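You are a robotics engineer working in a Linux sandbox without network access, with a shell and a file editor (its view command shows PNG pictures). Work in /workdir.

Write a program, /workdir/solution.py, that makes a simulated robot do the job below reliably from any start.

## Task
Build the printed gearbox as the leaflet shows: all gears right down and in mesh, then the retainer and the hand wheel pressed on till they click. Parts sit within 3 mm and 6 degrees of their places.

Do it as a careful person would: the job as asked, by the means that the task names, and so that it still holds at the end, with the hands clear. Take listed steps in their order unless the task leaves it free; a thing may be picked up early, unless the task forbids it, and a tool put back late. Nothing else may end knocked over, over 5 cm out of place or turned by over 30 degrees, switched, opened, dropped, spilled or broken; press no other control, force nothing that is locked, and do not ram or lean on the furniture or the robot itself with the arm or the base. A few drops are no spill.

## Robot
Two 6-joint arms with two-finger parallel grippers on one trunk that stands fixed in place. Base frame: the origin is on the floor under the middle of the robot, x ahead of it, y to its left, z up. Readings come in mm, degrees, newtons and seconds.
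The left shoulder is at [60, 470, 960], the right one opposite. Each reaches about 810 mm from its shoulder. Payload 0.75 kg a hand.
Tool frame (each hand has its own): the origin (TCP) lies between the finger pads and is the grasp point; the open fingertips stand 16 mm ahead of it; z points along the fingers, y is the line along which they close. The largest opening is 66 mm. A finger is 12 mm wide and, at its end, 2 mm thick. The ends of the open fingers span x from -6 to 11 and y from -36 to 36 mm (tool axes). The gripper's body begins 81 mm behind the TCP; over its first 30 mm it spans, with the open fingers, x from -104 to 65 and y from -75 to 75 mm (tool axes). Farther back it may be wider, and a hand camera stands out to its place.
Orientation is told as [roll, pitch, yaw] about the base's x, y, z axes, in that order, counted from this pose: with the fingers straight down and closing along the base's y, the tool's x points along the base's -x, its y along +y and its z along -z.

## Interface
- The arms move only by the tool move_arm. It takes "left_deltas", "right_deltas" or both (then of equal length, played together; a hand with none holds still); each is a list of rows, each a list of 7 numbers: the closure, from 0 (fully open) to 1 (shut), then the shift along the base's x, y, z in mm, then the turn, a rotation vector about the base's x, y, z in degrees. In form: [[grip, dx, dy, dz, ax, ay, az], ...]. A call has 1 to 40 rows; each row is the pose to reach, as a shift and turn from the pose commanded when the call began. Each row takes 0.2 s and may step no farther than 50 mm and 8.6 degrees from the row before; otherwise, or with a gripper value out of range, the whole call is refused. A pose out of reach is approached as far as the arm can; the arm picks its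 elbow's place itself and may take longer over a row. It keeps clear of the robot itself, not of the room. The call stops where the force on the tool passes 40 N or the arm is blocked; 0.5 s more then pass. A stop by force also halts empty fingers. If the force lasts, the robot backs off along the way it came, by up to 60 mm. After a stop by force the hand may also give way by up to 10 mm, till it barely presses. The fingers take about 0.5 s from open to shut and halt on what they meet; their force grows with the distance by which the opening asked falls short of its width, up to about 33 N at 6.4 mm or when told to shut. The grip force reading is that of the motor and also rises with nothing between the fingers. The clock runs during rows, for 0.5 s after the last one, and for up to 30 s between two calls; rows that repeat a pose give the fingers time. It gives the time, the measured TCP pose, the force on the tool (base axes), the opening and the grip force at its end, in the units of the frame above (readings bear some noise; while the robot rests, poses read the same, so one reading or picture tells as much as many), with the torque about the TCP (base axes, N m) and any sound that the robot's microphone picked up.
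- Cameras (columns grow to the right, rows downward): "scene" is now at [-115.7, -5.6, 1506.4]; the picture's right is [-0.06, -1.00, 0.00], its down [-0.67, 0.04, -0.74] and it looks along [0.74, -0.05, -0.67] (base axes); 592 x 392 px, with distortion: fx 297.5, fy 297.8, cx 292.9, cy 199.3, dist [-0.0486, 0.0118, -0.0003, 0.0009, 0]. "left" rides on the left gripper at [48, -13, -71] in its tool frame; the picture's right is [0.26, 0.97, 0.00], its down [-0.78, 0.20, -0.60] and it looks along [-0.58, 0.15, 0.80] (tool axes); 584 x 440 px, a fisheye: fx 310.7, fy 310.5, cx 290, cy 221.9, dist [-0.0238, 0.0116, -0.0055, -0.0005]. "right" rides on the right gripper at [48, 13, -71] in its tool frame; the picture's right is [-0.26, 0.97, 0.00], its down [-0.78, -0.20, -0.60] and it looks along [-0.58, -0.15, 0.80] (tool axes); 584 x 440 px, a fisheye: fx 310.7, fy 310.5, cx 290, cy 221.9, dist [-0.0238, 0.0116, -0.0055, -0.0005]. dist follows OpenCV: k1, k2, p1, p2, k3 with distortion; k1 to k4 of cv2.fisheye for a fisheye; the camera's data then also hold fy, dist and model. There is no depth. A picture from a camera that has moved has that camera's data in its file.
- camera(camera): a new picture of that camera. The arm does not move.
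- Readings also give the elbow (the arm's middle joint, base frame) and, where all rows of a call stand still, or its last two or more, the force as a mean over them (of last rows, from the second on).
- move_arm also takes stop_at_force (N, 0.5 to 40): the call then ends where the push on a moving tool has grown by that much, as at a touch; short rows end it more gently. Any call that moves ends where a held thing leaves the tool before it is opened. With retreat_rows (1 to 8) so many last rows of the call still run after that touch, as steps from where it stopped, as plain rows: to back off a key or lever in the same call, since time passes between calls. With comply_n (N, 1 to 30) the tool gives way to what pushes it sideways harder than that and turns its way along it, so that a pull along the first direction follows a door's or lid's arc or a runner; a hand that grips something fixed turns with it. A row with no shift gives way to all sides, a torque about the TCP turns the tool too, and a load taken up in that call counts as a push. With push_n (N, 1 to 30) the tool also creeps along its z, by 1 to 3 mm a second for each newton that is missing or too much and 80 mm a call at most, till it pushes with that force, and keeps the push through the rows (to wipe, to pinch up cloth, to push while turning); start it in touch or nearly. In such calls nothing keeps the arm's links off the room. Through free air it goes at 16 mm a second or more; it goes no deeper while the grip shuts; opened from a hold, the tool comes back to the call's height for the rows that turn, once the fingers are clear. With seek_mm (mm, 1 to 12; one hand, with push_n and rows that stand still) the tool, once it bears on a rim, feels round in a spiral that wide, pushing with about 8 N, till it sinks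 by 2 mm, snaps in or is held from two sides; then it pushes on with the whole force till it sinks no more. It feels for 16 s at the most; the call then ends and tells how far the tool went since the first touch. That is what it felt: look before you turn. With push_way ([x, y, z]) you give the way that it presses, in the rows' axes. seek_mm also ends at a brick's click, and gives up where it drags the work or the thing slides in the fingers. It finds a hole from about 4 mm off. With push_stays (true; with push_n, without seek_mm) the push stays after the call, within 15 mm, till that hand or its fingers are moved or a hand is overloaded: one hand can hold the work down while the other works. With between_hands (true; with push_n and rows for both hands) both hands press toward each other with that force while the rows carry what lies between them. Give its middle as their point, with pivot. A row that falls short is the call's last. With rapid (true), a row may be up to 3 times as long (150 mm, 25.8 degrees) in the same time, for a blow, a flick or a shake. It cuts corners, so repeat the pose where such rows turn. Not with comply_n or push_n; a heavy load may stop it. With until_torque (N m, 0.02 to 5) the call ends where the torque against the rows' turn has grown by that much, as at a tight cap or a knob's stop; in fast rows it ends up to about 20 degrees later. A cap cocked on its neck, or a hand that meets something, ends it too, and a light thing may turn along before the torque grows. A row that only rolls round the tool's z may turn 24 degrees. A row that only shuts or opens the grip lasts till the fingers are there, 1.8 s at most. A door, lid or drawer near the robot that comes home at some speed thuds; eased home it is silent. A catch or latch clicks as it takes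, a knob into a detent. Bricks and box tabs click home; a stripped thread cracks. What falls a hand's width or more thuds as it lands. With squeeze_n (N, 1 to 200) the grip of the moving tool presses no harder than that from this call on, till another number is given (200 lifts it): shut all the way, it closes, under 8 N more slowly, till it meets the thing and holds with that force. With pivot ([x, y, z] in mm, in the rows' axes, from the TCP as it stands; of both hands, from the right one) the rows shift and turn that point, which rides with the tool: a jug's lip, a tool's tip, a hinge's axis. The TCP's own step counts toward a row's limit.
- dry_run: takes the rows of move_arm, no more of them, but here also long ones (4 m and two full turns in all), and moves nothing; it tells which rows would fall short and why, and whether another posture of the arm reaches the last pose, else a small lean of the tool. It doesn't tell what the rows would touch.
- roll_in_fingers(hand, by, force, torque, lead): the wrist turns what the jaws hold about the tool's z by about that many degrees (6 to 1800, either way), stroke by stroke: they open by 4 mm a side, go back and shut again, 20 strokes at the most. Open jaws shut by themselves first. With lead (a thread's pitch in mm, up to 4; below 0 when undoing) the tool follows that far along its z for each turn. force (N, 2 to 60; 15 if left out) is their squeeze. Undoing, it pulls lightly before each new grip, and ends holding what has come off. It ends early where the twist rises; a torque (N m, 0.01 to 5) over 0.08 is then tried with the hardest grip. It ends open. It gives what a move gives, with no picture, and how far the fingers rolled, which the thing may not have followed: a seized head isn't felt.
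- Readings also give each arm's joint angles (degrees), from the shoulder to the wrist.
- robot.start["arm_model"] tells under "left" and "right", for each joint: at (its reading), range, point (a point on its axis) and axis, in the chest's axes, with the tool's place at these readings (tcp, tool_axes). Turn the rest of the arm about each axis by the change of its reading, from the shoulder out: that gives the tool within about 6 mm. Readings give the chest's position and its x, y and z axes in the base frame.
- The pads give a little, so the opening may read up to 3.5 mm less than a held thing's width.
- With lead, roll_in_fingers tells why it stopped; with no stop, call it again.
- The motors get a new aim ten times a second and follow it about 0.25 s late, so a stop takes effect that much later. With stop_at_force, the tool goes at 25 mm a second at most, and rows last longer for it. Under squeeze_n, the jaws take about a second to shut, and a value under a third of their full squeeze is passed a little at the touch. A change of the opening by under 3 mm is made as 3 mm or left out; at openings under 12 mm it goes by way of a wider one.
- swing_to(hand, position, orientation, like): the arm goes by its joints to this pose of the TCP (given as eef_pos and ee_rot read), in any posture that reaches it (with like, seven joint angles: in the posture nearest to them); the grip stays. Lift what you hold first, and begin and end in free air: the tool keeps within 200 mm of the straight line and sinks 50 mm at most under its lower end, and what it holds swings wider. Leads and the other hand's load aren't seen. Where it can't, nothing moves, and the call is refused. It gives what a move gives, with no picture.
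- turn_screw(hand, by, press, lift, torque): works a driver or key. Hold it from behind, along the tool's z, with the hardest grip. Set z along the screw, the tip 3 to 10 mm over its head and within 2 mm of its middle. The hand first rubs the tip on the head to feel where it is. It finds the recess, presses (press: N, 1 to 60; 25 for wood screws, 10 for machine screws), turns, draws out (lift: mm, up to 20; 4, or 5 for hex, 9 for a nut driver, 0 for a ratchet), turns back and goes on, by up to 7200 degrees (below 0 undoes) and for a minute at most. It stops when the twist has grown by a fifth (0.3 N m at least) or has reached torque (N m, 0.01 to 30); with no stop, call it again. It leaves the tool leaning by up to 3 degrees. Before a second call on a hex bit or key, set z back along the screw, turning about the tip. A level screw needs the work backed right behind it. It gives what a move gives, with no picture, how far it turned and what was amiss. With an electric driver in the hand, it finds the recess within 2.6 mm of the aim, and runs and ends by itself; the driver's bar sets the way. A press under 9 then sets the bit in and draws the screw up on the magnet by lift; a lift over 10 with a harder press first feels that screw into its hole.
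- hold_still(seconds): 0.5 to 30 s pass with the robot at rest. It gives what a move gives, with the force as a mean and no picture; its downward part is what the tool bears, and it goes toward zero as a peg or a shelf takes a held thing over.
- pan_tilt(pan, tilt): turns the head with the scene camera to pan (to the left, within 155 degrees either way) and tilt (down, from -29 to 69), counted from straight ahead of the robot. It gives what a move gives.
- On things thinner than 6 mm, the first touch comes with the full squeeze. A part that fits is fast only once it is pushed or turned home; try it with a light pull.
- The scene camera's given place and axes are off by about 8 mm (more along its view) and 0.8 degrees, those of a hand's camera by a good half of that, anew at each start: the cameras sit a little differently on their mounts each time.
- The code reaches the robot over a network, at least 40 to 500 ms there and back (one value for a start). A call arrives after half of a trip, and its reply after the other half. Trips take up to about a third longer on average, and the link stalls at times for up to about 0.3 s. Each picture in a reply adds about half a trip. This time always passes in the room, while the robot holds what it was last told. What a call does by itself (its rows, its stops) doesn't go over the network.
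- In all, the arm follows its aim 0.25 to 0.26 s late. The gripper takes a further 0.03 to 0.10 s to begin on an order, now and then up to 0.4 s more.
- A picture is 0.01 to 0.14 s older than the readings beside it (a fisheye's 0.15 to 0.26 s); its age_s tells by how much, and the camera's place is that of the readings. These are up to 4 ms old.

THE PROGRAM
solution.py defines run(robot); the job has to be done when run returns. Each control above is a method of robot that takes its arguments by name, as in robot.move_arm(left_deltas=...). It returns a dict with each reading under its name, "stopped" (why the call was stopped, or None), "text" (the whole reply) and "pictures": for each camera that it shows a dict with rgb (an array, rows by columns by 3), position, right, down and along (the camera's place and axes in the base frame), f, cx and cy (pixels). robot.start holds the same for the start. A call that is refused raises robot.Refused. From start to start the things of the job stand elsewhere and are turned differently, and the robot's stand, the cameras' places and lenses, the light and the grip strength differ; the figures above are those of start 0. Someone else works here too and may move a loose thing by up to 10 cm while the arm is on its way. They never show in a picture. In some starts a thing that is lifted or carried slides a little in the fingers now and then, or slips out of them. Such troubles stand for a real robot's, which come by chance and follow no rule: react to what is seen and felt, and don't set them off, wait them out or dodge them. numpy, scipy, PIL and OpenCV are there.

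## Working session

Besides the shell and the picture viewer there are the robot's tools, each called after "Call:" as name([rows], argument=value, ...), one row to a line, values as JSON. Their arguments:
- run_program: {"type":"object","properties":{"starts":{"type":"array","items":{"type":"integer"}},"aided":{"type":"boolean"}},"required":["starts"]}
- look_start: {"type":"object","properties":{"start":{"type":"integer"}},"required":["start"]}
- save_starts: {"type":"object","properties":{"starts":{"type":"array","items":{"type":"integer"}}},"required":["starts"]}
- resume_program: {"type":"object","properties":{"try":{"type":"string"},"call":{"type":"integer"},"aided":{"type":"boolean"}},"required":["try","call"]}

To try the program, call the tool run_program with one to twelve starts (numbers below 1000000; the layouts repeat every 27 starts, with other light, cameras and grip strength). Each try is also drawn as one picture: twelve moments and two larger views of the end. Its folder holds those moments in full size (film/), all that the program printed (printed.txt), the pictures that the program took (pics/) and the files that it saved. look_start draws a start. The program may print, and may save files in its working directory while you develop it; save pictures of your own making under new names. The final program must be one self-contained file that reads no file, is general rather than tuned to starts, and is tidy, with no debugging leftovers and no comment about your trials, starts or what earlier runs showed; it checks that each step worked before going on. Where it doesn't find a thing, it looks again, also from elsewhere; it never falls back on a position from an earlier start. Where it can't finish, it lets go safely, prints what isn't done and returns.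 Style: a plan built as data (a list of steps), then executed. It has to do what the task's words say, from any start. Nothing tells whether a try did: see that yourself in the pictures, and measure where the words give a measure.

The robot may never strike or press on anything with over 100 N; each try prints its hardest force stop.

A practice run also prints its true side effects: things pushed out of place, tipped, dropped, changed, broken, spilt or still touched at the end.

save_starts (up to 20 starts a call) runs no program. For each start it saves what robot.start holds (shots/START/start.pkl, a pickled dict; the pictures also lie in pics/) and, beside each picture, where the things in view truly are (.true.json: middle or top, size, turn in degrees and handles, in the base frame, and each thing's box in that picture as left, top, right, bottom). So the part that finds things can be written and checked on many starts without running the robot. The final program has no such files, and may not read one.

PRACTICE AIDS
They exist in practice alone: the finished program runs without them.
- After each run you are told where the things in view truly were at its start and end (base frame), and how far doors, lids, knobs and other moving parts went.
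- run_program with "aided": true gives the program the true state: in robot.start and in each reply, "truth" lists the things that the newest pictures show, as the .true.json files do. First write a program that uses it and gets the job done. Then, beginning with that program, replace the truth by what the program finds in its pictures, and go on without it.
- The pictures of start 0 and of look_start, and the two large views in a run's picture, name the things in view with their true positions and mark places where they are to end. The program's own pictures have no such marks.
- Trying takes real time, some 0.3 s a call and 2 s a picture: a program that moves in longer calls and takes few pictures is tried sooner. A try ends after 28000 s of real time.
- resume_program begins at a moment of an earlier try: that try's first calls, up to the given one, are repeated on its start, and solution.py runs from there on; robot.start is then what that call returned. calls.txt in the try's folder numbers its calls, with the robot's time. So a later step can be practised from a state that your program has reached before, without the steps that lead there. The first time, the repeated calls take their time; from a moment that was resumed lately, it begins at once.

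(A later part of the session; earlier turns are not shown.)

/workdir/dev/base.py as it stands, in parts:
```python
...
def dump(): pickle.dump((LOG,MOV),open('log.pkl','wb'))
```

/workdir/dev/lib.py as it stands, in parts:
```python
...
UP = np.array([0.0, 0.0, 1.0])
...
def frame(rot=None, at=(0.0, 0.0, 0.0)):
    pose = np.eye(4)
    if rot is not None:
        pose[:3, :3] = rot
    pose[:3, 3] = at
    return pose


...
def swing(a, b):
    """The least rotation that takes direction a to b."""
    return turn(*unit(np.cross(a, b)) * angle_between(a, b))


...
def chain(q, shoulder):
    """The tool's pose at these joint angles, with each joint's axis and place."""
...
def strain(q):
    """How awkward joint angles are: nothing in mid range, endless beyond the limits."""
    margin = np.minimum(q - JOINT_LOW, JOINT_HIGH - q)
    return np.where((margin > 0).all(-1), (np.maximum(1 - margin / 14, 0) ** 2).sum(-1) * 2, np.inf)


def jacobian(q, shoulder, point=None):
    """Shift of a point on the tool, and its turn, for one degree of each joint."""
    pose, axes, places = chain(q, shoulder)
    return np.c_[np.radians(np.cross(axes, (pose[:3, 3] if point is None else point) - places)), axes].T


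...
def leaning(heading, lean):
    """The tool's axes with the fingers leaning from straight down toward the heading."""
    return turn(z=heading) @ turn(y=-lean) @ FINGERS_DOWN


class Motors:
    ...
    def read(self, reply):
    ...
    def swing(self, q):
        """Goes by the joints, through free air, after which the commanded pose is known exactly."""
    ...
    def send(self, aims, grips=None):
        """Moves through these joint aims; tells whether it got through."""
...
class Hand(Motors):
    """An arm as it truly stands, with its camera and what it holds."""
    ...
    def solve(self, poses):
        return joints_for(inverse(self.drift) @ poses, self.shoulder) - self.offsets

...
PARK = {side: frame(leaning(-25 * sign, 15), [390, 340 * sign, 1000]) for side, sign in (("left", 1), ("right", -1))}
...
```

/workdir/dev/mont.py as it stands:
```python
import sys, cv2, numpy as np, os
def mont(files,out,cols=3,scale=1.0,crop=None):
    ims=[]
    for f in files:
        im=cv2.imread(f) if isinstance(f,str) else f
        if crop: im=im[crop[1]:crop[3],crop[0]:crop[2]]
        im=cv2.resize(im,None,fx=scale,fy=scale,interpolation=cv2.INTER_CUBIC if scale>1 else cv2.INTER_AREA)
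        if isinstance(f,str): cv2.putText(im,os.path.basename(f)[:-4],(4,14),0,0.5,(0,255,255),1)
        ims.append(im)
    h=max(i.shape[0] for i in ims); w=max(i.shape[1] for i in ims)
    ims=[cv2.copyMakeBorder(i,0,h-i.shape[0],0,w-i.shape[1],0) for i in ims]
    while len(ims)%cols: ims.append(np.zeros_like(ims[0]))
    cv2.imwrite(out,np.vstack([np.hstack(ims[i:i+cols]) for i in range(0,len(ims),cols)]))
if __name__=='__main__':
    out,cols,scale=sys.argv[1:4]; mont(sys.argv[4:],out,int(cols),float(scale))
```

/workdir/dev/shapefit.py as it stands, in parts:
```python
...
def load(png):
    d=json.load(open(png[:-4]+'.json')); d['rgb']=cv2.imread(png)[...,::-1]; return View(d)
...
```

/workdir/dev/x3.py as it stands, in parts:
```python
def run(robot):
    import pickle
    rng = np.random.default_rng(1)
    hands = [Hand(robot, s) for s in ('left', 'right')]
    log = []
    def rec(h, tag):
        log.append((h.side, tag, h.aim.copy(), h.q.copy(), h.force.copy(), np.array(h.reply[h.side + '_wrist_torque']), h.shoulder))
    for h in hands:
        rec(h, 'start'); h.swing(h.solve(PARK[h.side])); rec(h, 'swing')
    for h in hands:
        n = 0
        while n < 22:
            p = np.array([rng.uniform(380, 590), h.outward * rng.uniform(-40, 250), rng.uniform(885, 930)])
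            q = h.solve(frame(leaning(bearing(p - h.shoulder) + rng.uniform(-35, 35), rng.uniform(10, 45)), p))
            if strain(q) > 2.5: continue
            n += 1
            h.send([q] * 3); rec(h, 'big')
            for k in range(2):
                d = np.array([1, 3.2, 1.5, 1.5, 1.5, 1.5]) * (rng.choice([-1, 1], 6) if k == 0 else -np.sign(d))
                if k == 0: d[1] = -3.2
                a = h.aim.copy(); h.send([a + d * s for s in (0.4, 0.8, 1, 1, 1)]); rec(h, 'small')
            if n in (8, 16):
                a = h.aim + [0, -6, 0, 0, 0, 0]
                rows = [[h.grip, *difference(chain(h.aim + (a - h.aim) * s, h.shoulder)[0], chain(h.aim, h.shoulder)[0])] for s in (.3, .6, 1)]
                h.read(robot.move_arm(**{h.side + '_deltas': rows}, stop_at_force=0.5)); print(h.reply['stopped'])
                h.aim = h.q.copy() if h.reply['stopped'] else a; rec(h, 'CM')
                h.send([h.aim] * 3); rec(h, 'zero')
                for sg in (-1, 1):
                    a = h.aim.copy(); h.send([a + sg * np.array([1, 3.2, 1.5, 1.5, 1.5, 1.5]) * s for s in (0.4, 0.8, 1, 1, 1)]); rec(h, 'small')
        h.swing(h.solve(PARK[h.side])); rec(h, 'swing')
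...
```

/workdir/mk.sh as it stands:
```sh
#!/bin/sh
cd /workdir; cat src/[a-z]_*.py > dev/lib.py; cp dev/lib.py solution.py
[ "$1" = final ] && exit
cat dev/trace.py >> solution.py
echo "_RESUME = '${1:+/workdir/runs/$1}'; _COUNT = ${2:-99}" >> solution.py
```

Call:
run_program(starts=[3,20], aided=true)

```text
start 3: the program ran to its end; ended at 272 s after 152 calls; force stops 0; side effects: none; picture: runs/014_start3/film.png
truly, at the start (base frame, mm): sun gear middle [437.0, 183.0, 779.0], turned 179.0 degrees; planet gear middle [405.0, -97.0, 752.0], turned 91.0 degrees; planet gear middle [472.0, -205.0, 762.0], turned -73.0 degrees; planet gear middle [628.0, -115.0, 762.0], turned -56.0 degrees; ring gear middle [606.0, 140.0, 757.0], turned -78.0 degrees; three-armed retainer middle [600.0, -206.0, 763.0], turned -70.0 degrees; hand wheel middle [503.0, 115.0, 759.0], turned 8.0 degrees; gearbox base middle [555.0, -10.0, 771.0], turned -90.0 degrees; gearbox kit board middle [550.0, -10.0, 745.0], turned -90.0 degrees; folded teal t-shirt middle [522.0, -450.0, 792.0], turned -90.0 degrees; teal t-shirt middle [565.0, 474.0, 779.0], its own corners (two of the hem, then the upper outer ends) [[560.0, 393.0, 746.0], [542.0, 469.0, 745.0], [663.0, 490.0, 745.0], [492.0, 413.0, 747.0]], the middle of its top edge [618.0, 564.0, 745.0], 17% lying open; folded teal t-shirt middle [533.0, -451.0, 771.0], turned -89.0 degrees; washing tub middle [575.0, 465.0, 770.0], turned 0.0 degrees; folded teal t-shirt middle [525.0, -447.0, 750.0], turned -91.0 degrees
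truly, at the end (base frame, mm): sun gear middle [437.0, 183.0, 779.0], turned 179.0 degrees; planet gear middle [405.0, -97.0, 752.0], turned 91.0 degrees; planet gear middle [472.0, -205.0, 762.0], turned -73.0 degrees; planet gear middle [628.0, -115.0, 762.0], turned -56.0 degrees; ring gear middle [606.0, 140.0, 757.0], turned -78.0 degrees; three-armed retainer middle [600.0, -206.0, 763.0], turned -70.0 degrees; hand wheel middle [503.0, 115.0, 759.0], turned 8.0 degrees; folded teal t-shirt middle [522.0, -450.0, 792.0], turned -90.0 degrees; folded teal t-shirt middle [533.0, -451.0, 771.0], turned -89.0 degrees; folded teal t-shirt middle [525.0, -447.0, 750.0], turned -91.0 degrees; teal t-shirt middle [565.0, 474.0, 779.0], its own corners (two of the hem, then the upper outer ends) [[560.0, 393.0, 746.0], [542.0, 469.0, 745.0], [663.0, 490.0, 745.0], [492.0, 413.0, 747.0]], the middle of its top edge [618.0, 564.0, 745.0], 17% lying open; washing tub middle [575.0, 465.0, 770.0], turned 0.0 degrees; gearbox base middle [555.0, -10.0, 771.0], turned -90.0 degrees; gearbox kit board middle [550.0, -10.0, 745.0], turned -90.0 degrees
stopped in row 1 (left hand): the force on the tool changed by as much as was asked; the commanded pose now lies on the row's line, as far along as the tool got
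stopped in row 1 (left hand): the force on the tool changed by as much as was asked; the commanded pose now lies on the row's line, as far along as the tool got
stopped in row 1 (right hand): the force on the tool changed by as much as was asked; the commanded pose now lies on the row's line, as far along as the tool got
stopped in row 1 (right hand): the force on the tool changed by as much as was asked; the commanded pose now lies on the row's line, as far along as the tool got

start 20: the program ran to its end; ended at 316 s after 152 calls; force stops 0; side effects: none; picture: runs/014_start20/film.png
truly, at the start (base frame, mm): sun gear middle [455.0, 131.0, 779.0], turned 135.0 degrees; planet gear middle [475.0, -175.0, 762.0], turned -90.0 degrees; planet gear middle [472.0, -255.0, 762.0], turned -73.0 degrees; planet gear middle [628.0, -165.0, 762.0], turned -56.0 degrees; ring gear middle [580.0, 85.0, 757.0], turned -178.0 degrees; three-armed retainer middle [600.0, -257.0, 763.0], turned -70.0 degrees; hand wheel middle [478.0, 58.0, 759.0], turned -90.0 degrees; gearbox base middle [555.0, -60.0, 771.0], turned -90.0 degrees; gearbox kit board middle [550.0, -60.0, 745.0], turned -90.0 degrees; teal t-shirt middle [565.0, 423.0, 779.0], its own corners (two of the hem, then the upper outer ends) [[561.0, 343.0, 746.0], [542.0, 419.0, 745.0], [664.0, 440.0, 745.0], [492.0, 363.0, 747.0]], the middle of its top edge [618.0, 514.0, 745.0], 17% lying open
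truly, at the end (base frame, mm): sun gear middle [455.0, 131.0, 779.0], turned 135.0 degrees; planet gear middle [475.0, -175.0, 762.0], turned -90.0 degrees; planet gear middle [472.0, -255.0, 762.0], turned -73.0 degrees; planet gear middle [628.0, -165.0, 762.0], turned -56.0 degrees; ring gear middle [580.0, 85.0, 757.0], turned -178.0 degrees; three-armed retainer middle [600.0, -257.0, 763.0], turned -70.0 degrees; hand wheel middle [478.0, 58.0, 759.0], turned -90.0 degrees; folded teal t-shirt middle [522.0, -500.0, 792.0], turned -90.0 degrees; teal t-shirt middle [565.0, 423.0, 779.0], its own corners (two of the hem, then the upper outer ends) [[561.0, 343.0, 746.0], [542.0, 419.0, 745.0], [664.0, 440.0, 745.0], [492.0, 363.0, 747.0]], the middle of its top edge [618.0, 514.0, 745.0], 17% lying open; folded teal t-shirt middle [533.0, -501.0, 771.0], turned -89.0 degrees; washing tub middle [575.0, 415.0, 770.0], turned 0.0 degrees; folded teal t-shirt middle [524.0, -498.0, 750.0], turned -91.0 degrees; gearbox base middle [555.0, -60.0, 771.0], turned -90.0 degrees; gearbox kit board middle [550.0, -60.0, 745.0], turned -90.0 degrees; boxed spool middle [350.0, 746.0, 1055.0], turned 0.0 degrees; boxed spool middle [435.0, 754.0, 1055.0], turned 0.0 degrees
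stopped in row 1 (left hand): the force on the tool changed by as much as was asked; the commanded pose now lies on the row's line, as far along as the tool got
stopped in row 1 (left hand): the force on the tool changed by as much as was asked; the commanded pose now lies on the row's line, as far along as the tool got
stopped in row 1 (right hand): the force on the tool changed by as much as was asked; the commanded pose now lies on the row's line, as far along as the tool got
stopped in row 1 (right hand): the force on the tool changed by as much as was asked; the commanded pose now lies on the row's line, as far along as the tool got
```

```bash
cd /workdir/dev && cat > t42.py <<'E'
from off import *
for run in ('014_start3','014_start20'):
  log=pickle.load(open(f'../runs/{run}/log.pkl','rb'))
  for side in ('left','right'):
    R=[r for r in log if r[0]==side]
    print(run,side)
    for i,(s,tag,aim,q,F,T,sh) in enumerate(R[:40]):
        J=jacobian(q,sh); tau=np.degrees(J[:3].T@F)/1000+J[3:].T@T
        if run=='014_start3' and side=='right' or 24<i<32 and side=='left': print(f'{tag:6}',q.round(0),'dq',(q-R[i-1][3]).round(1),'lag',aim-q,'tau',tau)
E
python t42.py
```

```text
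014_start3 left
small  [-49.  13. 104.  12.  47. -34.] dq [ 0.7  1.8 -0.8 -1.3 -1.5 -1. ] lag [ 0.21 -0.07 -0.88 -0.03 -0.25 -0.19] tau [-0.12 -0.24  0.85 -0.06  0.63  0.03]
CM     [-49.  13. 104.  12.  47. -34.] dq [ 0.   0.  -0.1 -0.1 -0.2  0.1] lag [0. 0. 0. 0. 0. 0.] tau [-0.16 -0.34 -0.06 -0.03  0.13 -0.  ]
zero   [-49.  13. 104.  12.  46. -34.] dq [ 0.   0.  -0.   0.  -0.1  0. ] lag [-0.01 -0.01  0.01 -0.01  0.08 -0.  ] tau [-0.31  0.12  0.52 -0.17  0.31 -0.03]
small  [-50.  12. 102.  11.  45. -36.] dq [-0.7 -1.5 -1.8 -1.4 -1.2 -1.7] lag [-0.33 -1.69  0.27 -0.11 -0.25  0.2 ] tau [-0.02  0.89  0.16  0.04 -0.15  0.03]
small  [-49.  13. 103.  12.  47. -34.] dq [0.7 1.6 0.7 1.2 1.4 1.6] lag [-0.05 -0.04  1.04  0.19 -0.15  0.08] tau [-0.02 -0.4  -0.06 -0.05  0.01 -0.04]
big    [-55.  51.  46.  27.  53. -46.] dq [ -5.4  37.6 -56.8  14.6   6.3 -11.5] lag [-0.22 -1.09  1.42  0.57 -0.28 -0.53] tau [ 0.32  0.69  1.56 -0.18  1.21 -0.03]
small  [-55.  49.  45.  29.  51. -48.] dq [-0.9 -1.5 -0.9  2.  -1.8 -2. ] lag [-0.32 -2.76  0.81  0.07 -0.   -0.02] tau [-0.26  0.86 -0.36 -0.09 -0.7  -0.05]
014_start3 right
start  [-38.   2.  88.   0.  92. -38.] dq [-59.1   9.5 -25.2  -0.9  31.2 -33.6] lag [0. 0. 0. 0. 0. 0.] tau [-0.   -0.15 -0.11 -0.02 -0.02 -0.02]
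swing  [ 21.  -8. 113.   1.  61.  -5.] dq [ 58.8  -9.7  25.4   1.2 -31.   33.4] lag [ 0.11 -1.05 -0.05 -0.   -0.19  0.05] tau [ 0.18 -0.08 -1.08  0.08 -0.58  0.  ]
big    [ 47.  27.  92. -19.  37.  36.] dq [ 26.4  34.5 -21.  -20.2 -24.1  40.9] lag [-0.01 -0.29 -0.93 -0.41 -0.5   0.27] tau [ 0.31 -0.3   1.01  0.18  0.73  0.03]
small  [ 46.  25.  92. -18.  38.  38.] dq [-0.9 -1.7  0.5  1.4  1.1  1.4] lag [-0.07 -1.79  0.12 -0.32 -0.08  0.35] tau [ 0.    0.24 -1.16 -0.14 -0.86 -0.05]
small  [ 47.  27.  92. -19.  37.  37.] dq [ 0.8  1.7 -0.4 -1.6 -1.4 -0.6] lag [ 0.1  -0.33 -0.99 -0.2  -0.16 -0.53] tau [ 0.04 -0.22  0.74  0.09  0.53  0.01]
big    [ 34.  28.  88. -22.  31.  34.] dq [-12.7   1.7  -4.2  -2.6  -5.4  -2.9] lag [ 0.13 -0.2  -1.31 -0.22 -0.16 -0.06] tau [-0.51  0.1   0.97  0.05  0.64  0.05]
small  [ 35.  27.  88. -23.  33.  35.] dq [ 0.9 -1.6  0.3 -1.1  1.4  1.1] lag [ 0.23 -1.84 -0.09 -0.64 -0.03  0.33] tau [-0.38  0.43 -1.09 -0.12 -0.79  0.03]
small  [ 35.  28.  88. -22.  31.  35.] dq [-0.6  1.6 -0.2  0.5 -1.3 -0.7] lag [-0.22 -0.27 -1.35  0.36 -0.23 -0.48] tau [-0.38  0.4   1.23  0.04  0.76  0.01]
big    [33. 29. 80.  2. 61. -9.] dq [ -1.8   0.2  -7.6  23.9  29.7 -43.4] lag [-0.21 -0.31 -1.06  0.34  0.14 -0.39] tau [ 0.07  0.62  1.78 -0.02  1.04  0.01]
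small  [34. 27. 79.  3. 60. -7.] dq [ 0.7 -1.7 -1.6  1.3 -1.   1.3] lag [ 0.08 -1.81 -0.98  0.55 -0.37 -0.19] tau [-0.49  1.44  0.79 -0.24  0.05 -0.04]
small  [33. 29. 79.  2. 61. -9.] dq [-0.8  1.7  0.6 -0.9  1.1 -1.7] lag [-0.09 -0.3  -0.09 -0.07  0.04  0.01] tau [ 0.22 -0.51 -0.21  0.    0.   -0.06]
big    [ 33.  13. 110.   0.  44.  -2.] dq [  0.3 -15.5  30.8  -1.5 -17.7   7.7] lag [ 0.27 -1.92  0.37 -0.09 -0.29  0.49] tau [ 0.12 -0.14 -1.33  0.09 -0.69  0.04]
small  [ 34.  10. 112.  -1.  42.  -2.] dq [ 1.1 -3.3  1.6 -1.5 -1.3 -0.9] lag [ 0.18 -1.83  0.31 -0.09 -0.46 -0.11] tau [-0.02  0.13 -1.07  0.05 -0.66  0.05]
small  [ 33.  12. 111.   0.  43.  -1.] dq [-0.8  1.7 -0.3  1.4  1.   1. ] lag [-0.01 -0.37 -0.88  0.01  0.06  0.37] tau [ 0.05  0.1   1.24 -0.01  0.64 -0.01]
big    [54. 30. 83.  2. 42. -4.] dq [ 20.5  18.8 -27.9   1.4  -1.1  -2.6] lag [-0.03 -0.28 -0.84  0.32 -0.57 -0.25] tau [ 0.01  0.16  1.41 -0.06  0.94 -0.04]
small  [55. 29. 82.  3. 41. -2.] dq [ 0.9 -1.5 -1.7  1.3 -1.5  1.6] lag [ 0.07 -1.96 -0.62  0.47 -0.58 -0.38] tau [ 0.09  1.26  0.68 -0.    0.13  0.  ]
small  [54. 31. 83.  2. 42. -4.] dq [-0.7  1.7  0.8 -1.3  1.1 -1.4] lag [-0.2  -0.46  0.07  0.3  -0.18 -0.47] tau [-0.28 -0.63 -0.45 -0.11 -0.16 -0.03]
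big    [33. 31. 75. -9. 65. 39.] dq [-21.1   0.3  -7.8 -10.8  23.4  43.1] lag [ 0.05 -1.24 -0.94 -0.12  0.23  0.26] tau [0.17 0.83 1.11 0.18 0.42 0.01]
small  [ 34.  28.  73. -10.  67.  41.] dq [ 0.8 -2.6 -1.3 -1.2  1.7  1.6] lag [ 0.26 -1.84 -1.12 -0.39  0.04  0.17] tau [-0.24  1.05  0.77 -0.01  0.12 -0.01]
small  [33. 30. 74. -9. 65. 40.] dq [-0.6  1.6  0.8  1.2 -1.5 -1.1] lag [-0.11 -0.22 -0.4  -0.11  0.05 -0.22] tau [-0.53 -0.73 -0.72 -0.25 -0.17 -0.01]
big    [ 56.  31.  85. -33.  39.  56.] dq [ 22.9   0.9  11.  -23.5 -26.6  16.4] lag [-0.14 -0.61  0.13 -0.1  -0.3  -0.02] tau [ 0.19 -0.89 -0.84 -0.07 -0.25  0.03]
small  [ 57.  29.  85. -31.  37.  55.] dq [ 0.7 -1.6 -0.5  1.4 -1.5 -1.3] lag [ 0.12 -2.21 -0.84  0.   -0.3  -0.22] tau [-0.41  1.11  0.59 -0.01  0.17 -0.01]
small  [ 56.  31.  86. -33.  38.  56.] dq [-0.8  1.4  0.9 -1.6  0.9  1.4] lag [-0.11 -0.44 -0.2   0.07  0.27 -0.15] tau [ 0.29 -0.86 -0.87 -0.05 -0.41  0.02]
big    [38. 31. 83. -2. 58. 10.] dq [-18.4   0.2  -2.9  30.8  20.3 -46.7] lag [ 0.24 -1.89 -1.14  0.15  0.5  -0.17] tau [-0.22  1.07  0.37 -0.11 -0.18 -0.  ]
small  [37. 28. 81. -3. 57.  8.] dq [-0.8 -2.9 -1.9 -1.1 -0.9 -1.7] lag [ 0.03 -2.19 -0.74 -0.26 -0.09  0.02] tau [-0.    1.16  0.86  0.07  0.15  0.04]
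small  [38. 29. 82. -2. 59.  9.] dq [0.8 1.3 1.2 1.2 1.3 1.5] lag [ 0.19 -0.33 -0.39  0.04  0.15  0.01] tau [ 0.04 -0.26  0.23  0.04  0.19  0.02]
CM     [38. 29. 82. -2. 59. 10.] dq [ 0.  -0.   0.1 -0.   0.1  0.1] lag [0. 0. 0. 0. 0. 0.] tau [-0.04  0.05 -0.16 -0.03 -0.1  -0.01]
zero   [38. 29. 82. -2. 59. 10.] dq [-0. -0.  0. -0.  0. -0.] lag [ 0.    0.01 -0.01  0.   -0.01  0.  ] tau [-0.26  0.07 -0.29 -0.04 -0.23  0.03]
small  [37. 27. 81. -3. 58.  8.] dq [-0.7 -2.1 -1.1 -1.4 -1.  -1.5] lag [-0.32 -1.04 -0.43 -0.13 -0.51 -0.  ] tau [-0.11  0.73  0.26  0.01 -0.02  0.  ]
small  [38. 29. 82. -2. 59. 10.] dq [0.8 1.5 0.8 1.3 0.8 1.6] lag [-0.12  0.64  0.22  0.1   0.21 -0.08] tau [-0.31 -1.06 -0.83 -0.16 -0.27 -0.02]
big    [ 42.  18. 108. -50.  35.  81.] dq [  4.  -10.5  25.8 -47.8 -23.2  71. ] lag [-0.27 -0.91  0.67  0.29 -0.72 -0.  ] tau [ 0.23  0.12 -1.03 -0.16 -0.46  0.01]
small  [ 43.  15. 107. -51.  37.  82.] dq [ 0.9 -3.3 -0.6 -1.6  1.5  1.5] lag [-0.19 -0.86 -0.19  0.34 -0.72  0.03] tau [ 0.3   0.83  0.29  0.09 -0.25 -0.03]
small  [ 42.  17. 108. -50.  36.  81.] dq [-0.7  1.8  0.7  1.2 -1.3 -1.1] lag [-0.52  0.52  0.58  0.64 -0.91 -0.36] tau [ 0.14 -0.88 -0.51 -0.12  0.04 -0.03]
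big    [42. 47. 52. -4. 59. 10.] dq [ -0.   30.2 -55.6  46.2  23.7 -70.6] lag [-0.18  0.42 -1.14  0.16  0.75 -0.13] tau [-0.14  1.15  2.04  0.02  1.34  0.03]
small  [41. 46. 49. -5. 61.  9.] dq [-1.2 -0.9 -2.7 -1.2  2.1 -1.6] lag [ 0.01 -1.92  0.06 -0.16  0.16 -0.04] tau [-0.74  1.    0.68 -0.11  0.16  0.05]
small  [42. 47. 51. -4. 60. 10.] dq [ 1.   1.   1.3  1.1 -1.4  1.3] lag [0.   0.25 0.28 0.24 0.06 0.14] tau [ 0.43 -1.13 -0.91  0.06 -0.32 -0.02]
big    [ 37.  43.  62. -17.  54.  39.] dq [ -4.4  -3.8  11.7 -13.2  -6.   28.8] lag [-0.45 -1.68  0.66  0.65 -0.35 -0.17] tau [ 0.46  0.28 -1.37  0.04 -1.2   0.01]
small  [ 38.  40.  64. -16.  55.  40.] dq [ 0.8 -3.3  1.6  1.2  1.2  1.4] lag [-0.23 -1.63  0.56  0.93 -0.05 -0.11] tau [ 0.73 -0.21 -1.74  0.01 -1.42 -0.03]
small  [ 37.  41.  63. -17.  54.  39.] dq [-0.9  1.3 -0.5 -0.7 -1.2 -1.4] lag [-0.29  0.28 -0.49  0.16 -0.38 -0.17] tau [-0.3   0.27  1.61  0.09  1.3   0.02]
big    [ 31.   6. 117.  37.  36. -65.] dq [  -6.3  -35.4   53.8   54.   -17.8 -103.8] lag [ 0.07 -0.72  1.26 -0.28 -1.71 -0.18] tau [-0.17  0.   -1.16  0.13 -0.54 -0.03]
014_start20 left
small  [-49.  13. 105.  12.  46. -35.] dq [ 0.9  1.4 -0.2 -1.4 -1.7 -1. ] lag [ 0.03  0.03 -1.17  0.09  0.03 -0.16] tau [-0.04 -0.21  0.53 -0.08  0.46 -0.02]
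CM     [-49.  13. 104.  12.  46. -35.] dq [ 0.   0.  -0.2  0.   0.1 -0.1] lag [0. 0. 0. 0. 0. 0.] tau [-0.25 -0.42 -0.76 -0.06 -0.28 -0.02]
zero   [-49.  13. 104.  12.  46. -35.] dq [ 0.  -0.   0.1  0.  -0.1 -0. ] lag [-0.01  0.01 -0.08 -0.01  0.1   0.  ] tau [-0.02 -0.35 -0.66  0.03 -0.18 -0.01]
small  [-50.  11. 103.  11.  45. -36.] dq [-0.9 -2.1 -1.2 -1.7 -1.1 -1.3] lag [-0.09 -1.06 -0.38  0.2  -0.3  -0.19] tau [-0.25  1.12  0.64 -0.07  0.08  0.03]
small  [-49.  13. 104.  12.  46. -35.] dq [0.6 1.7 0.8 1.8 1.2 1.1] lag [ 0.32  0.45  0.32 -0.08 -0.01  0.21] tau [ 0.17 -0.86 -0.79  0.09 -0.22  0.  ]
big    [-55.  49.  49.  28.  52. -47.] dq [ -5.4  36.7 -54.9  15.1   5.2 -11.8] lag [-0.    0.31 -1.46 -0.22  0.96  0.05] tau [ 0.57  0.39  1.57 -0.13  1.27 -0.04]
small  [-56.  49.  46.  29.  51. -48.] dq [-0.9 -0.4 -3.   1.4 -0.3 -1. ] lag [-0.1  -2.46  0.04 -0.09 -0.25 -0.41] tau [-0.52  1.33  0.12 -0.25 -0.48 -0.06]
014_start20 right
```

```bash
cd /workdir && cat > solution.py <<'E'
def run(robot):
    g = 1 - 7.6/66
    def show(tag, r): print(tag, r['right_eef_pos'], r['right_ee_rot'], r['right_joint angles'], r['right_wrist_force'], r['right_wrist_torque'], r['stopped'])
    show('start', robot.start)
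    show('zero', robot.move_arm(right_deltas=[[g,0,0,0,0,0,0]]*4))
    for i in range(4): show('down', robot.move_arm(right_deltas=[[g,0,0,-3,0,0,0]]*3))
    for i in range(8): show('up', robot.move_arm(right_deltas=[[g,0,0,5,0,0,0]]*3))
E
```

```text
(no output)
```

Call:
resume_program(try="012_start3", call=72)

```text
start 3: the program ran to its end; ended at 189 s after 13 calls; force stops 0; side effects: gb planet1 is still touched; picture: runs/015_start3/film.png
truly, at the start (base frame, mm): sun gear middle [437.0, 183.0, 779.0], turned 179.0 degrees; planet gear middle [405.0, -97.0, 752.0], turned 91.0 degrees; planet gear middle [472.0, -205.0, 762.0], turned -73.0 degrees; planet gear middle [628.0, -115.0, 762.0], turned -56.0 degrees; ring gear middle [606.0, 140.0, 757.0], turned -78.0 degrees; three-armed retainer middle [600.0, -206.0, 763.0], turned -70.0 degrees; hand wheel middle [503.0, 115.0, 759.0], turned 8.0 degrees; gearbox base middle [555.0, -10.0, 771.0], turned -90.0 degrees; gearbox kit board middle [550.0, -10.0, 745.0], turned -90.0 degrees; folded teal t-shirt middle [522.0, -450.0, 792.0], turned -90.0 degrees; teal t-shirt middle [565.0, 474.0, 779.0], its own corners (two of the hem, then the upper outer ends) [[560.0, 393.0, 746.0], [542.0, 469.0, 745.0], [663.0, 490.0, 745.0], [492.0, 413.0, 747.0]], the middle of its top edge [618.0, 564.0, 745.0], 17% lying open; folded teal t-shirt middle [533.0, -451.0, 771.0], turned -89.0 degrees; washing tub middle [575.0, 465.0, 770.0], turned 0.0 degrees; folded teal t-shirt middle [525.0, -447.0, 750.0], turned -91.0 degrees
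truly, at the end (base frame, mm): sun gear middle [554.0, -15.0, 789.0], turned 144.0 degrees; planet gear middle [405.0, -97.0, 752.0], turned 91.0 degrees; planet gear middle [585.0, -17.0, 806.0], turned -70.0 degrees; planet gear middle [628.0, -115.0, 762.0], turned -56.0 degrees; ring gear middle [606.0, 140.0, 757.0], turned -78.0 degrees; three-armed retainer middle [600.0, -206.0, 763.0], turned -70.0 degrees; hand wheel middle [503.0, 115.0, 759.0], turned 8.0 degrees; gearbox base middle [554.0, -15.0, 771.0], turned -93.0 degrees; gearbox kit board middle [550.0, -10.0, 745.0], turned -90.0 degrees; gearbox leaflet middle [814.0, -5.0, 873.0], turned -92.0 degrees; teal t-shirt middle [565.0, 474.0, 779.0], its own corners (two of the hem, then the upper outer ends) [[560.0, 393.0, 746.0], [542.0, 469.0, 745.0], [663.0, 490.0, 745.0], [492.0, 413.0, 747.0]], the middle of its top edge [618.0, 564.0, 745.0], 17% lying open; washing tub middle [575.0, 465.0, 770.0], turned 0.0 degrees; folded teal t-shirt middle [522.0, -450.0, 792.0], turned -90.0 degrees; folded teal t-shirt middle [525.0, -447.0, 750.0], turned -91.0 degrees; folded teal t-shirt middle [533.0, -451.0, 771.0], turned -89.0 degrees
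start [584.0, -16.3, 817.9] [3.9, -48.6, 4.0] [48.8, 60.5, 0.0, 50.2, -49.2, 39.3, 74.0] [0.5, 1.1, 1.0] [-0.04, 0.12, -0.09] stopped in row 5 (right hand): it sank and bears again, or is held from two sides; the commanded pose is now the measured one
zero [584.0, -16.3, 817.9] [3.8, -48.6, 4.0] [48.8, 60.5, 0.0, 50.2, -49.3, 39.3, 74.0] [0.7, 1.7, 0.4] [-0.03, 0.1, -0.06] None
down [584.2, -16.2, 818.1] [3.9, -48.7, 4.0] [48.9, 60.5, 0.0, 50.2, -49.5, 39.2, 74.2] [-1.8, -0.9, 0.8] [-0.05, 0.08, -0.08] None
down [584.5, -15.9, 818.3] [4.0, -48.9, 3.9] [48.9, 60.5, 0.0, 50.2, -49.7, 39.1, 74.4] [-1.8, -2.1, 2.3] [-0.07, 0.08, -0.06] None
down [584.9, -15.8, 817.6] [4.1, -49.1, 3.8] [48.9, 60.6, 0.0, 50.2, -50.1, 39.0, 74.8] [-3.4, -2.2, 2.1] [-0.14, 0.14, -0.1] None
down [585.1, -15.7, 817.2] [4.1, -49.2, 3.8] [48.9, 60.7, 0.0, 50.2, -50.3, 39.0, 75.1] [-5.0, -5.2, 5.8] [-0.09, 0.17, -0.14] None
up [585.1, -15.7, 817.2] [4.0, -49.2, 3.9] [48.9, 60.7, 0.0, 50.2, -50.3, 38.9, 75.0] [-1.1, -1.4, 3.0] [-0.09, 0.07, -0.06] None
up [584.8, -15.5, 817.1] [4.1, -49.1, 3.8] [48.9, 60.7, 0.0, 50.2, -50.2, 38.9, 74.9] [3.7, 4.1, 1.4] [-0.05, 0.08, -0.04] None
up [584.5, -15.6, 817.2] [3.9, -48.8, 4.1] [48.8, 60.6, 0.0, 50.3, -49.7, 38.9, 74.3] [5.3, 6.5, -1.3] [0.06, -0.03, -0.02] None
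up [583.9, -18.0, 817.9] [2.9, -48.4, 4.9] [48.8, 60.3, 0.0, 50.6, -49.1, 39.4, 73.3] [4.4, 4.5, -1.0] [0.09, -0.05, 0.07] None
up [583.0, -19.3, 818.0] [2.3, -47.9, 5.4] [48.7, 60.2, 0.0, 50.5, -48.4, 39.9, 72.3] [2.9, 2.5, -2.7] [0.07, -0.1, 0.08] None
up [582.3, -20.0, 818.4] [1.7, -47.5, 5.7] [48.7, 60.1, 0.0, 50.2, -47.5, 40.6, 71.4] [0.7, -0.4, -2.9] [0.07, -0.04, 0.09] None
up [582.6, -19.9, 822.9] [1.8, -47.5, 5.7] [48.7, 59.7, 0.0, 50.2, -47.2, 40.9, 70.9] [1.0, 1.6, -1.6] [0.06, -0.03, 0.07] None
up [582.4, -20.2, 826.6] [1.6, -47.5, 5.8] [48.7, 59.4, 0.0, 50.1, -46.8, 41.3, 70.3] [-0.4, -0.6, -2.8] [0.05, -0.06, 0.1] None
```

```bash
cd /workdir && python - <<'E'
s=open('dev/x3.py').read()
a=s.index("            if n in (8, 16):"); b=s.index("        h.swing(h.solve(PARK[h.side])); rec(h, 'swing')\n    pickle")
s=s[:a]+'''            if n % 3 == 0:
                for k in range(3):
                    a = h.aim.copy(); d2 = d * [0.3, 0.12, 0.2, 0.3, 0.3, 0.3]; h.send([a + d2 * s for s in (0.5, 1, 1, 1)]); rec(h, 'tiny')
'''+s[b:]
s=s.replace("if strain(q) > 2.5: continue","if strain(q) > 2.5 or (n % 2 and q[1] < 45): continue").replace("rng.uniform(885, 930)","rng.uniform(865, 900)").replace("rng.uniform(10, 45)","rng.uniform(10, 40)").replace("rng.uniform(380, 590), h.outward * rng.uniform(-40, 250)","rng.uniform(380, 610), h.outward * rng.uniform(-60, 220)").replace('n < 22','n < 18')
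open('dev/x3.py','w').write(s)
E
./mk.sh final && cat dev/x3.py >> solution.py
```

```text
(no output)
```

Call:
run_program(starts=[3,28], aided=true)

```text
start 3: the program ran to its end; ended at 254 s after 148 calls; force stops 0; side effects: none; picture: runs/016_start3/film.png
truly, at the start (base frame, mm): sun gear middle [437.0, 183.0, 779.0], turned 179.0 degrees; planet gear middle [405.0, -97.0, 752.0], turned 91.0 degrees; planet gear middle [472.0, -205.0, 762.0], turned -73.0 degrees; planet gear middle [628.0, -115.0, 762.0], turned -56.0 degrees; ring gear middle [606.0, 140.0, 757.0], turned -78.0 degrees; three-armed retainer middle [600.0, -206.0, 763.0], turned -70.0 degrees; hand wheel middle [503.0, 115.0, 759.0], turned 8.0 degrees; gearbox base middle [555.0, -10.0, 771.0], turned -90.0 degrees; gearbox kit board middle [550.0, -10.0, 745.0], turned -90.0 degrees; folded teal t-shirt middle [522.0, -450.0, 792.0], turned -90.0 degrees; teal t-shirt middle [565.0, 474.0, 779.0], its own corners (two of the hem, then the upper outer ends) [[560.0, 393.0, 746.0], [542.0, 469.0, 745.0], [663.0, 490.0, 745.0], [492.0, 413.0, 747.0]], the middle of its top edge [618.0, 564.0, 745.0], 17% lying open; folded teal t-shirt middle [533.0, -451.0, 771.0], turned -89.0 degrees; washing tub middle [575.0, 465.0, 770.0], turned 0.0 degrees; folded teal t-shirt middle [525.0, -447.0, 750.0], turned -91.0 degrees
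truly, at the end (base frame, mm): sun gear middle [437.0, 183.0, 779.0], turned 179.0 degrees; planet gear middle [405.0, -97.0, 752.0], turned 91.0 degrees; planet gear middle [472.0, -205.0, 762.0], turned -73.0 degrees; planet gear middle [628.0, -115.0, 762.0], turned -56.0 degrees; ring gear middle [606.0, 140.0, 757.0], turned -78.0 degrees; three-armed retainer middle [600.0, -206.0, 763.0], turned -70.0 degrees; hand wheel middle [503.0, 115.0, 759.0], turned 8.0 degrees; folded teal t-shirt middle [522.0, -450.0, 792.0], turned -90.0 degrees; folded teal t-shirt middle [533.0, -451.0, 771.0], turned -89.0 degrees; folded teal t-shirt middle [525.0, -447.0, 750.0], turned -91.0 degrees; teal t-shirt middle [565.0, 474.0, 779.0], its own corners (two of the hem, then the upper outer ends) [[560.0, 393.0, 746.0], [542.0, 469.0, 745.0], [663.0, 490.0, 745.0], [492.0, 413.0, 747.0]], the middle of its top edge [618.0, 564.0, 745.0], 17% lying open; washing tub middle [575.0, 465.0, 770.0], turned 0.0 degrees; gearbox base middle [555.0, -10.0, 771.0], turned -90.0 degrees; gearbox kit board middle [550.0, -10.0, 745.0], turned -90.0 degrees

start 28: the program ran to its end; ended at 290 s after 148 calls; force stops 0; side effects: none; picture: runs/016_start28/film.png
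truly, at the start (base frame, mm): sun gear middle [407.0, 220.0, 769.0], turned -25.0 degrees; planet gear middle [406.0, -37.0, 757.0], turned 81.0 degrees; planet gear middle [472.0, -155.0, 762.0], turned -73.0 degrees; planet gear middle [628.0, -65.0, 762.0], turned -56.0 degrees; ring gear middle [596.0, 201.0, 757.0], turned 78.0 degrees; three-armed retainer middle [600.0, -157.0, 763.0], turned -70.0 degrees; hand wheel middle [471.0, 181.0, 759.0], turned -136.0 degrees; gearbox base middle [555.0, 40.0, 771.0], turned -90.0 degrees; gearbox kit board middle [550.0, 40.0, 745.0], turned -90.0 degrees; folded teal t-shirt middle [522.0, -400.0, 792.0], turned -90.0 degrees; folded teal t-shirt middle [533.0, -401.0, 771.0], turned -89.0 degrees
truly, at the end (base frame, mm): sun gear middle [407.0, 220.0, 769.0], turned -25.0 degrees; planet gear middle [406.0, -37.0, 757.0], turned 81.0 degrees; planet gear middle [472.0, -155.0, 762.0], turned -73.0 degrees; planet gear middle [628.0, -65.0, 762.0], turned -56.0 degrees; ring gear middle [596.0, 201.0, 757.0], turned 78.0 degrees; three-armed retainer middle [600.0, -157.0, 763.0], turned -70.0 degrees; hand wheel middle [471.0, 181.0, 759.0], turned -136.0 degrees; folded teal t-shirt middle [522.0, -400.0, 792.0], turned -90.0 degrees; folded teal t-shirt middle [533.0, -401.0, 771.0], turned -89.0 degrees; folded teal t-shirt middle [524.0, -398.0, 750.0], turned -91.0 degrees; teal t-shirt middle [565.0, 523.0, 779.0], its own corners (two of the hem, then the upper outer ends) [[561.0, 443.0, 746.0], [542.0, 519.0, 745.0], [664.0, 540.0, 745.0], [492.0, 463.0, 747.0]], the middle of its top edge [618.0, 614.0, 745.0], 17% lying open; washing tub middle [575.0, 515.0, 770.0], turned 0.0 degrees; gearbox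 base middle [555.0, 40.0, 771.0], turned -90.0 degrees; gearbox kit board middle [550.0, 40.0, 745.0], turned -90.0 degrees
```

```bash
cd /workdir/dev && cat > t43.py <<'E'
from off import *
def loads(q):
    a=np.radians([q[1]+11.2,q[1]+q[2]]); 
    p,ax,pl=chain(q,np.zeros(3))
    # lever arms (m) of elbow, wrist and hand about each joint
    pts=[pl[2],pl[4],p[:3,3]-0.11e3*p[:3,2]]
    return np.array([[np.cross(pt-pl[j],-UP)@ax[j]/1000 for pt in pts] for j in range(6)])
for run in ('016_start3','016_start28'):
  log=pickle.load(open(f'../runs/{run}/log.pkl','rb'))
  for side in ('left','right'):
    R=[r for r in log if r[0]==side]
    X=[];Y=[];W=[];Q=[];tags=[]
    for i in range(2,len(R)):
        s,tag,aim,q,F,T,sh=R[i]; dq=q-R[i-1][3]
        X.append(loads(q)); Y.append(aim-q); W.append(np.sign(aim-R[i-1][2])*(np.abs(dq)>0.25)); Q.append(q); tags.append(tag)
    X,Y,W,Q=map(np.array,(X,Y,W,Q)); tags=np.array(tags)
    print(run,side,len(Y),'q2 range',Q[:,1].min(),Q[:,1].max())
    res=np.zeros_like(Y)
    for j in range(6):
        g={1:0.3*X[:,1,0]+0.3*X[:,1,1]+0.6*X[:,1,2],2:0.3*X[:,2,1]+0.6*X[:,2,2]}.get(j,X[:,j,2])
        A=np.c_[np.ones(len(g)),g,W[:,j],W[:,j]*np.abs(g)] if j in (1,2) else np.c_[np.ones(len(g)),g,W[:,j]] if j in(3,4) else np.c_[np.ones(len(g)),W[:,j]]
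        ok=W[:,j]!=0
        c=np.linalg.lstsq(A[ok],Y[ok,j],rcond=None)[0]; res[:,j]=Y[:,j]-A@c
        print('  j',j+1,c,'g range',g.min().round(2),g.max().round(2),'sd',res[ok,j].std().round(2))
    ok=(W!=0).all(1)
    C=np.array([jacobian(q,np.zeros(3))@r for q,r in zip(Q,res)])
    print('  cart sd',C[ok].std(0),ok.sum())
    if side=='left' and run=='016_start3':
        for t,q,r,c,w in list(zip(tags,Q,res,C,W))[:22]: print(f'   {t:5}',q.round(0),w.astype(int),r,c.round(1))
E
python t43.py
```

```text
016_start3 left 73 q2 range -7.773461904716098 59.41634555392107
  j 1 [-0.01  0.07] g range 0.0 0.0 sd 0.12
  j 2 [-0.3  -1.78  0.24  1.24] g range 0.3 0.64 sd 0.22
  j 3 [ 1.82 -8.28  2.06 -6.52] g range 0.25 0.29 sd 0.41
  j 4 [ 0.02 -6.82  0.11] g range -0.02 0.03 sd 0.19
  j 5 [  0.27 -10.76   0.12] g range 0.02 0.05 sd 0.3
  j 6 [-0.07  0.11] g range -0.0 0.0 sd 0.21
  cart sd [1.15 0.9  1.33 0.16 0.15 0.16] 54
   big   [-35.  28.  91.  15.  47. -44.] [-1  1 -1  1 -1 -1] [-0.13 -0.29  0.22  0.27 -0.02 -0.12] [-0.8 -0.1  1.5  0.1 -0.2 -0.2]
   small [-34.  26.  90.  17.  46. -46.] [ 1 -1 -1  1 -1 -1] [-0.03 -0.05  0.11 -0.25 -0.21  0.28] [-0.5 -0.9 -0.2 -0.2  0.  -0.2]
   small [-35.  28.  91.  15.  47. -44.] [-1  1  1 -1  1  1] [-0.17  0.03 -0.13  0.4  -0.26 -0.33] [ 1.1 -1.6  0.8 -0.  -0.5 -0.1]
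   big   [-54.  57.  37.  14.  63. -32.] [-1  1 -1 -1  1  1] [ 0.28  0.06 -0.44 -0.09  0.2   0.12] [ 2.8  1.3  1.9 -0.2 -0.1  0.2]
   small [-53.  56.  35.  16.  65. -31.] [ 1 -1 -1  1  1  1] [ 0.    0.23 -0.33 -0.01  0.11  0.12] [ 0.3 -0.3 -0.6  0.1 -0.  -0.1]
   small [-54.  57.  36.  14.  63. -32.] [-1  1  1 -1 -1 -1] [-0.06  0.21 -0.41  0.01  0.46  0.15] [-0.6 -0.  -0.3  0.3  0.1 -0.1]
   big   [-41.  30.  93.  25.  34. -45.] [ 1 -1  1  1 -1 -1] [ 0.11 -0.2  -0.13 -0.18 -0.06  0.19] [ 1.3 -0.3  2.6 -0.3 -0.2  0. ]
   small [-40.  27.  95.  23.  35. -43.] [ 1 -1  1 -1  1  1] [ 0.04  0.02 -0.12  0.25  0.19 -0.31] [ 0.8  0.7  0.5  0.1 -0.1  0.2]
   small [-41.  28.  94.  25.  34. -45.] [-1  1 -1  1 -1 -1] [-0.04  0.03 -0.13 -0.07  0.01  0.11] [ 0.2 -0.8  0.4 -0.  -0.  -0.1]
   tiny  [-41.  29.  94.  25.  34. -46.] [-1  1 -1  1  0 -1] [ 0.12 -0.05  0.03 -0.4  -0.45  0.29] [ 0.6 -0.8  0.5 -0.5 -0.1 -0.1]
   tiny  [-42.  29.  93.  26.  33. -46.] [ 0  1  0  0 -1 -1] [-0.1   0.04 -0.53 -0.06 -0.18  0.1 ] [ 1.8 -3.4  2.9 -0.5 -0.4 -0.2]
   tiny  [-42.  29.  93.  26.  33. -46.] [ 0  1 -1  0 -1 -1] [-0.21  0.02 -0.09  0.19 -0.12 -0.03] [-0.4 -2.1  0.6 -0.  -0.2 -0.3]
   big   [-43.  54.  47.   9.  47. -16.] [-1  1 -1 -1  1  1] [ 0.1   0.17 -0.36  0.07  0.21 -0.09] [ 1.3  0.7  0.1  0.  -0.   0.2]
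   small [-42.  53.  48.   8.  46. -17.] [ 1 -1  1 -1 -1 -1] [-0.12  0.01  0.25 -0.01  0.06  0.32] [-1.8 -0.3 -2.   0.4  0.1 -0.4]
   small [-43.  54.  47.   9.  47. -16.] [-1  1 -1  1  1  1] [-0.07  0.03 -0.01 -0.22 -0.12  0.12] [-0.7 -1.2 -0.2 -0.2  0.1 -0.1]
   big   [-33.  59.  34. -20.  65.  43.] [ 1  1 -1 -1  1  1] [ 0.03  0.   -0.02 -0.37  0.09  0.2 ] [-0.5 -0.5  0.4 -0.2  0.2 -0.2]
   small [-34.  57.  36. -19.  64.  45.] [-1 -1  1  1 -1  1] [-0.06  0.26 -0.23 -0.06  0.25 -0.1 ] [-0.9 -0.6 -1.7  0.1  0.3 -0.1]
   small [-33.  59.  33. -20.  66.  44.] [ 1  1 -1 -1  1 -1] [ 0.   -0.7   1.09  0.07 -0.7   0.02] [ 0.1  0.6  1.7 -0.1 -0.3  0.2]
   big   [-40.  50.  55. -19.  48.  34.] [-1 -1  1  1 -1 -1] [ 0.05 -0.04  0.68 -0.23 -0.57 -0.07] [-0.5  1.  -3.1 -0.1  0.2  0.3]
   small [-41.  46.  57. -17.  46.  32.] [-1 -1  1  1 -1 -1] [-0.06  0.09  0.3   0.07 -0.28 -0.06] [-0.6  0.1 -2.6  0.1  0.1  0.1]
   small [-40.  48.  56. -19.  47.  33.] [ 1  1 -1 -1  1  1] [ 0.07  0.   -0.02 -0.09  0.05  0.03] [ 0.4  0.4  0.1 -0.   0.1  0. ]
   tiny  [-40.  48.  56. -19.  47.  34.] [ 1  1  0 -1  0  1] [ 0.07 -0.03 -0.31  0.17  0.4  -0.12] [0.7 0.6 1.7 0.1 0.  0. ]
016_start3 right 73 q2 range -7.784514991564107 61.19302712056705
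  j 1 [-0.04  0.1 ] g range 0.0 0.0 sd 0.11
  j 2 [-0.18 -1.93  0.15  1.29] g range 0.3 0.65 sd 0.22
  j 3 [ 1.09 -5.98  0.63 -1.01] g range 0.22 0.3 sd 0.46
  j 4 [ 0.05 -7.27  0.11] g range -0.02 0.02 sd 0.17
  j 5 [ 0.1  -6.43  0.1 ] g range 0.01 0.05 sd 0.32
  j 6 [-0.02  0.13] g range -0.0 0.0 sd 0.22
  cart sd [0.93 1.09 1.24 0.17 0.18 0.16] 52
016_start28 left 73 q2 range -7.864456898819866 58.8142325462335
  j 1 [0.02 0.1 ] g range 0.0 0.0 sd 0.12
  j 2 [ 0.05 -2.37 -0.08  1.72] g range 0.29 0.63 sd 0.17
  j 3 [ 0.71 -4.51  0.66 -1.3 ] g range 0.25 0.3 sd 0.34
  j 4 [-0.01 -6.18  0.12] g range -0.02 0.03 sd 0.14
  j 5 [-0.04 -2.22  0.13] g range 0.02 0.05 sd 0.26
  j 6 [0.01 0.13] g range -0.0 0.0 sd 0.18
  cart sd [0.99 1.07 1.07 0.13 0.16 0.17] 55
016_start28 right 73 q2 range -7.800535723185807 61.008072742286245
  j 1 [-0.02  0.09] g range 0.0 0.0 sd 0.09
  j 2 [ 0.07 -2.47 -0.01  1.63] g range 0.3 0.65 sd 0.18
  j 3 [ 0.91 -5.26  0.99 -2.28] g range 0.22 0.3 sd 0.35
  j 4 [ 0.07 -8.85  0.15] g range -0.02 0.02 sd 0.19
  j 5 [-0.05 -1.77  0.19] g range 0.01 0.05 sd 0.26
  j 6 [-0.02  0.17] g range -0.0 0.0 sd 0.22
  cart sd [0.85 0.83 1.29 0.16 0.15 0.15] 54
```

```bash
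cd /workdir && ./mk.sh final && cat >> solution.py <<'E'


def run(robot):
    import pickle
    h = Hand(robot, 'right'); l = Hand(robot, 'left'); l.swing(l.solve(PARK['left']))
    log = []
    def rec(tag): log.append((tag, h.aim.copy(), h.q.copy(), h.force.copy()))
    h.swing(h.solve(frame(leaning(30, 40), [555, -40, 900])))
    h.send([h.aim + [1, 2.5, 1, 1, 1, 1]] * 3); rec('pre')
    for k in range(6): h.send([h.aim] * 2); rec('zero')
    for size, n, rows in ((0.02, 10, 2), (0.1, 10, 2), (0.1, 8, 8)):
        for k in range(n):
            h.send([h.aim + size * np.array([1, .7, .5, 1, 1, 1])] * rows); rec(f's{size}x{rows}')
    for k in range(8):
        a = h.aim.copy(); h.send([a + 0.02 * i * np.array([1, .7, .5, 1, 1, 1]) for i in range(1, 6)]); rec('ramp')
    for k in range(4):
        h.read(robot.hold_still(seconds=1)); rec('hold')
    pickle.dump(log, open('log.pkl', 'wb'))
E
```

```text
(no output)
```

Call:
run_program(starts=[3], aided=true)

```text
start 3: the program ran to its end; ended at 68 s after 49 calls; force stops 0; side effects: none; picture: runs/017_start3/film.png
truly, at the start (base frame, mm): sun gear middle [437.0, 183.0, 779.0], turned 179.0 degrees; planet gear middle [405.0, -97.0, 752.0], turned 91.0 degrees; planet gear middle [472.0, -205.0, 762.0], turned -73.0 degrees; planet gear middle [628.0, -115.0, 762.0], turned -56.0 degrees; ring gear middle [606.0, 140.0, 757.0], turned -78.0 degrees; three-armed retainer middle [600.0, -206.0, 763.0], turned -70.0 degrees; hand wheel middle [503.0, 115.0, 759.0], turned 8.0 degrees; gearbox base middle [555.0, -10.0, 771.0], turned -90.0 degrees; gearbox kit board middle [550.0, -10.0, 745.0], turned -90.0 degrees; folded teal t-shirt middle [522.0, -450.0, 792.0], turned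 -90.0 degrees; teal t-shirt middle [565.0, 474.0, 779.0], its own corners (two of the hem, then the upper outer ends) [[560.0, 393.0, 746.0], [542.0, 469.0, 745.0], [663.0, 490.0, 745.0], [492.0, 413.0, 747.0]], the middle of its top edge [618.0, 564.0, 745.0], 17% lying open; folded teal t-shirt middle [533.0, -451.0, 771.0], turned -89.0 degrees; washing tub middle [575.0, 465.0, 770.0], turned 0.0 degrees; folded teal t-shirt middle [525.0, -447.0, 750.0], turned -91.0 degrees
truly, at the end (base frame, mm): sun gear middle [437.0, 183.0, 779.0], turned 179.0 degrees; planet gear middle [405.0, -97.0, 752.0], turned 91.0 degrees; planet gear middle [472.0, -205.0, 762.0], turned -73.0 degrees; planet gear middle [628.0, -115.0, 762.0], turned -56.0 degrees; ring gear middle [606.0, 140.0, 757.0], turned -78.0 degrees; three-armed retainer middle [600.0, -206.0, 763.0], turned -70.0 degrees; hand wheel middle [503.0, 115.0, 759.0], turned 8.0 degrees; gearbox base middle [555.0, -10.0, 771.0], turned -90.0 degrees; gearbox kit board middle [550.0, -10.0, 745.0], turned -90.0 degrees; teal t-shirt middle [565.0, 474.0, 779.0], its own corners (two of the hem, then the upper outer ends) [[560.0, 393.0, 746.0], [542.0, 469.0, 745.0], [663.0, 490.0, 745.0], [492.0, 413.0, 747.0]], the middle of its top edge [618.0, 564.0, 745.0], 17% lying open; gearbox leaflet middle [814.0, -5.0, 873.0], turned -92.0 degrees; washing tub middle [575.0, 465.0, 770.0], turned 0.0 degrees; folded teal t-shirt middle [522.0, -450.0, 792.0], turned -90.0 degrees; folded teal t-shirt middle [525.0, -447.0, 750.0], turned -91.0 degrees; folded teal t-shirt middle [533.0, -451.0, 771.0], turned -89.0 degrees
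```

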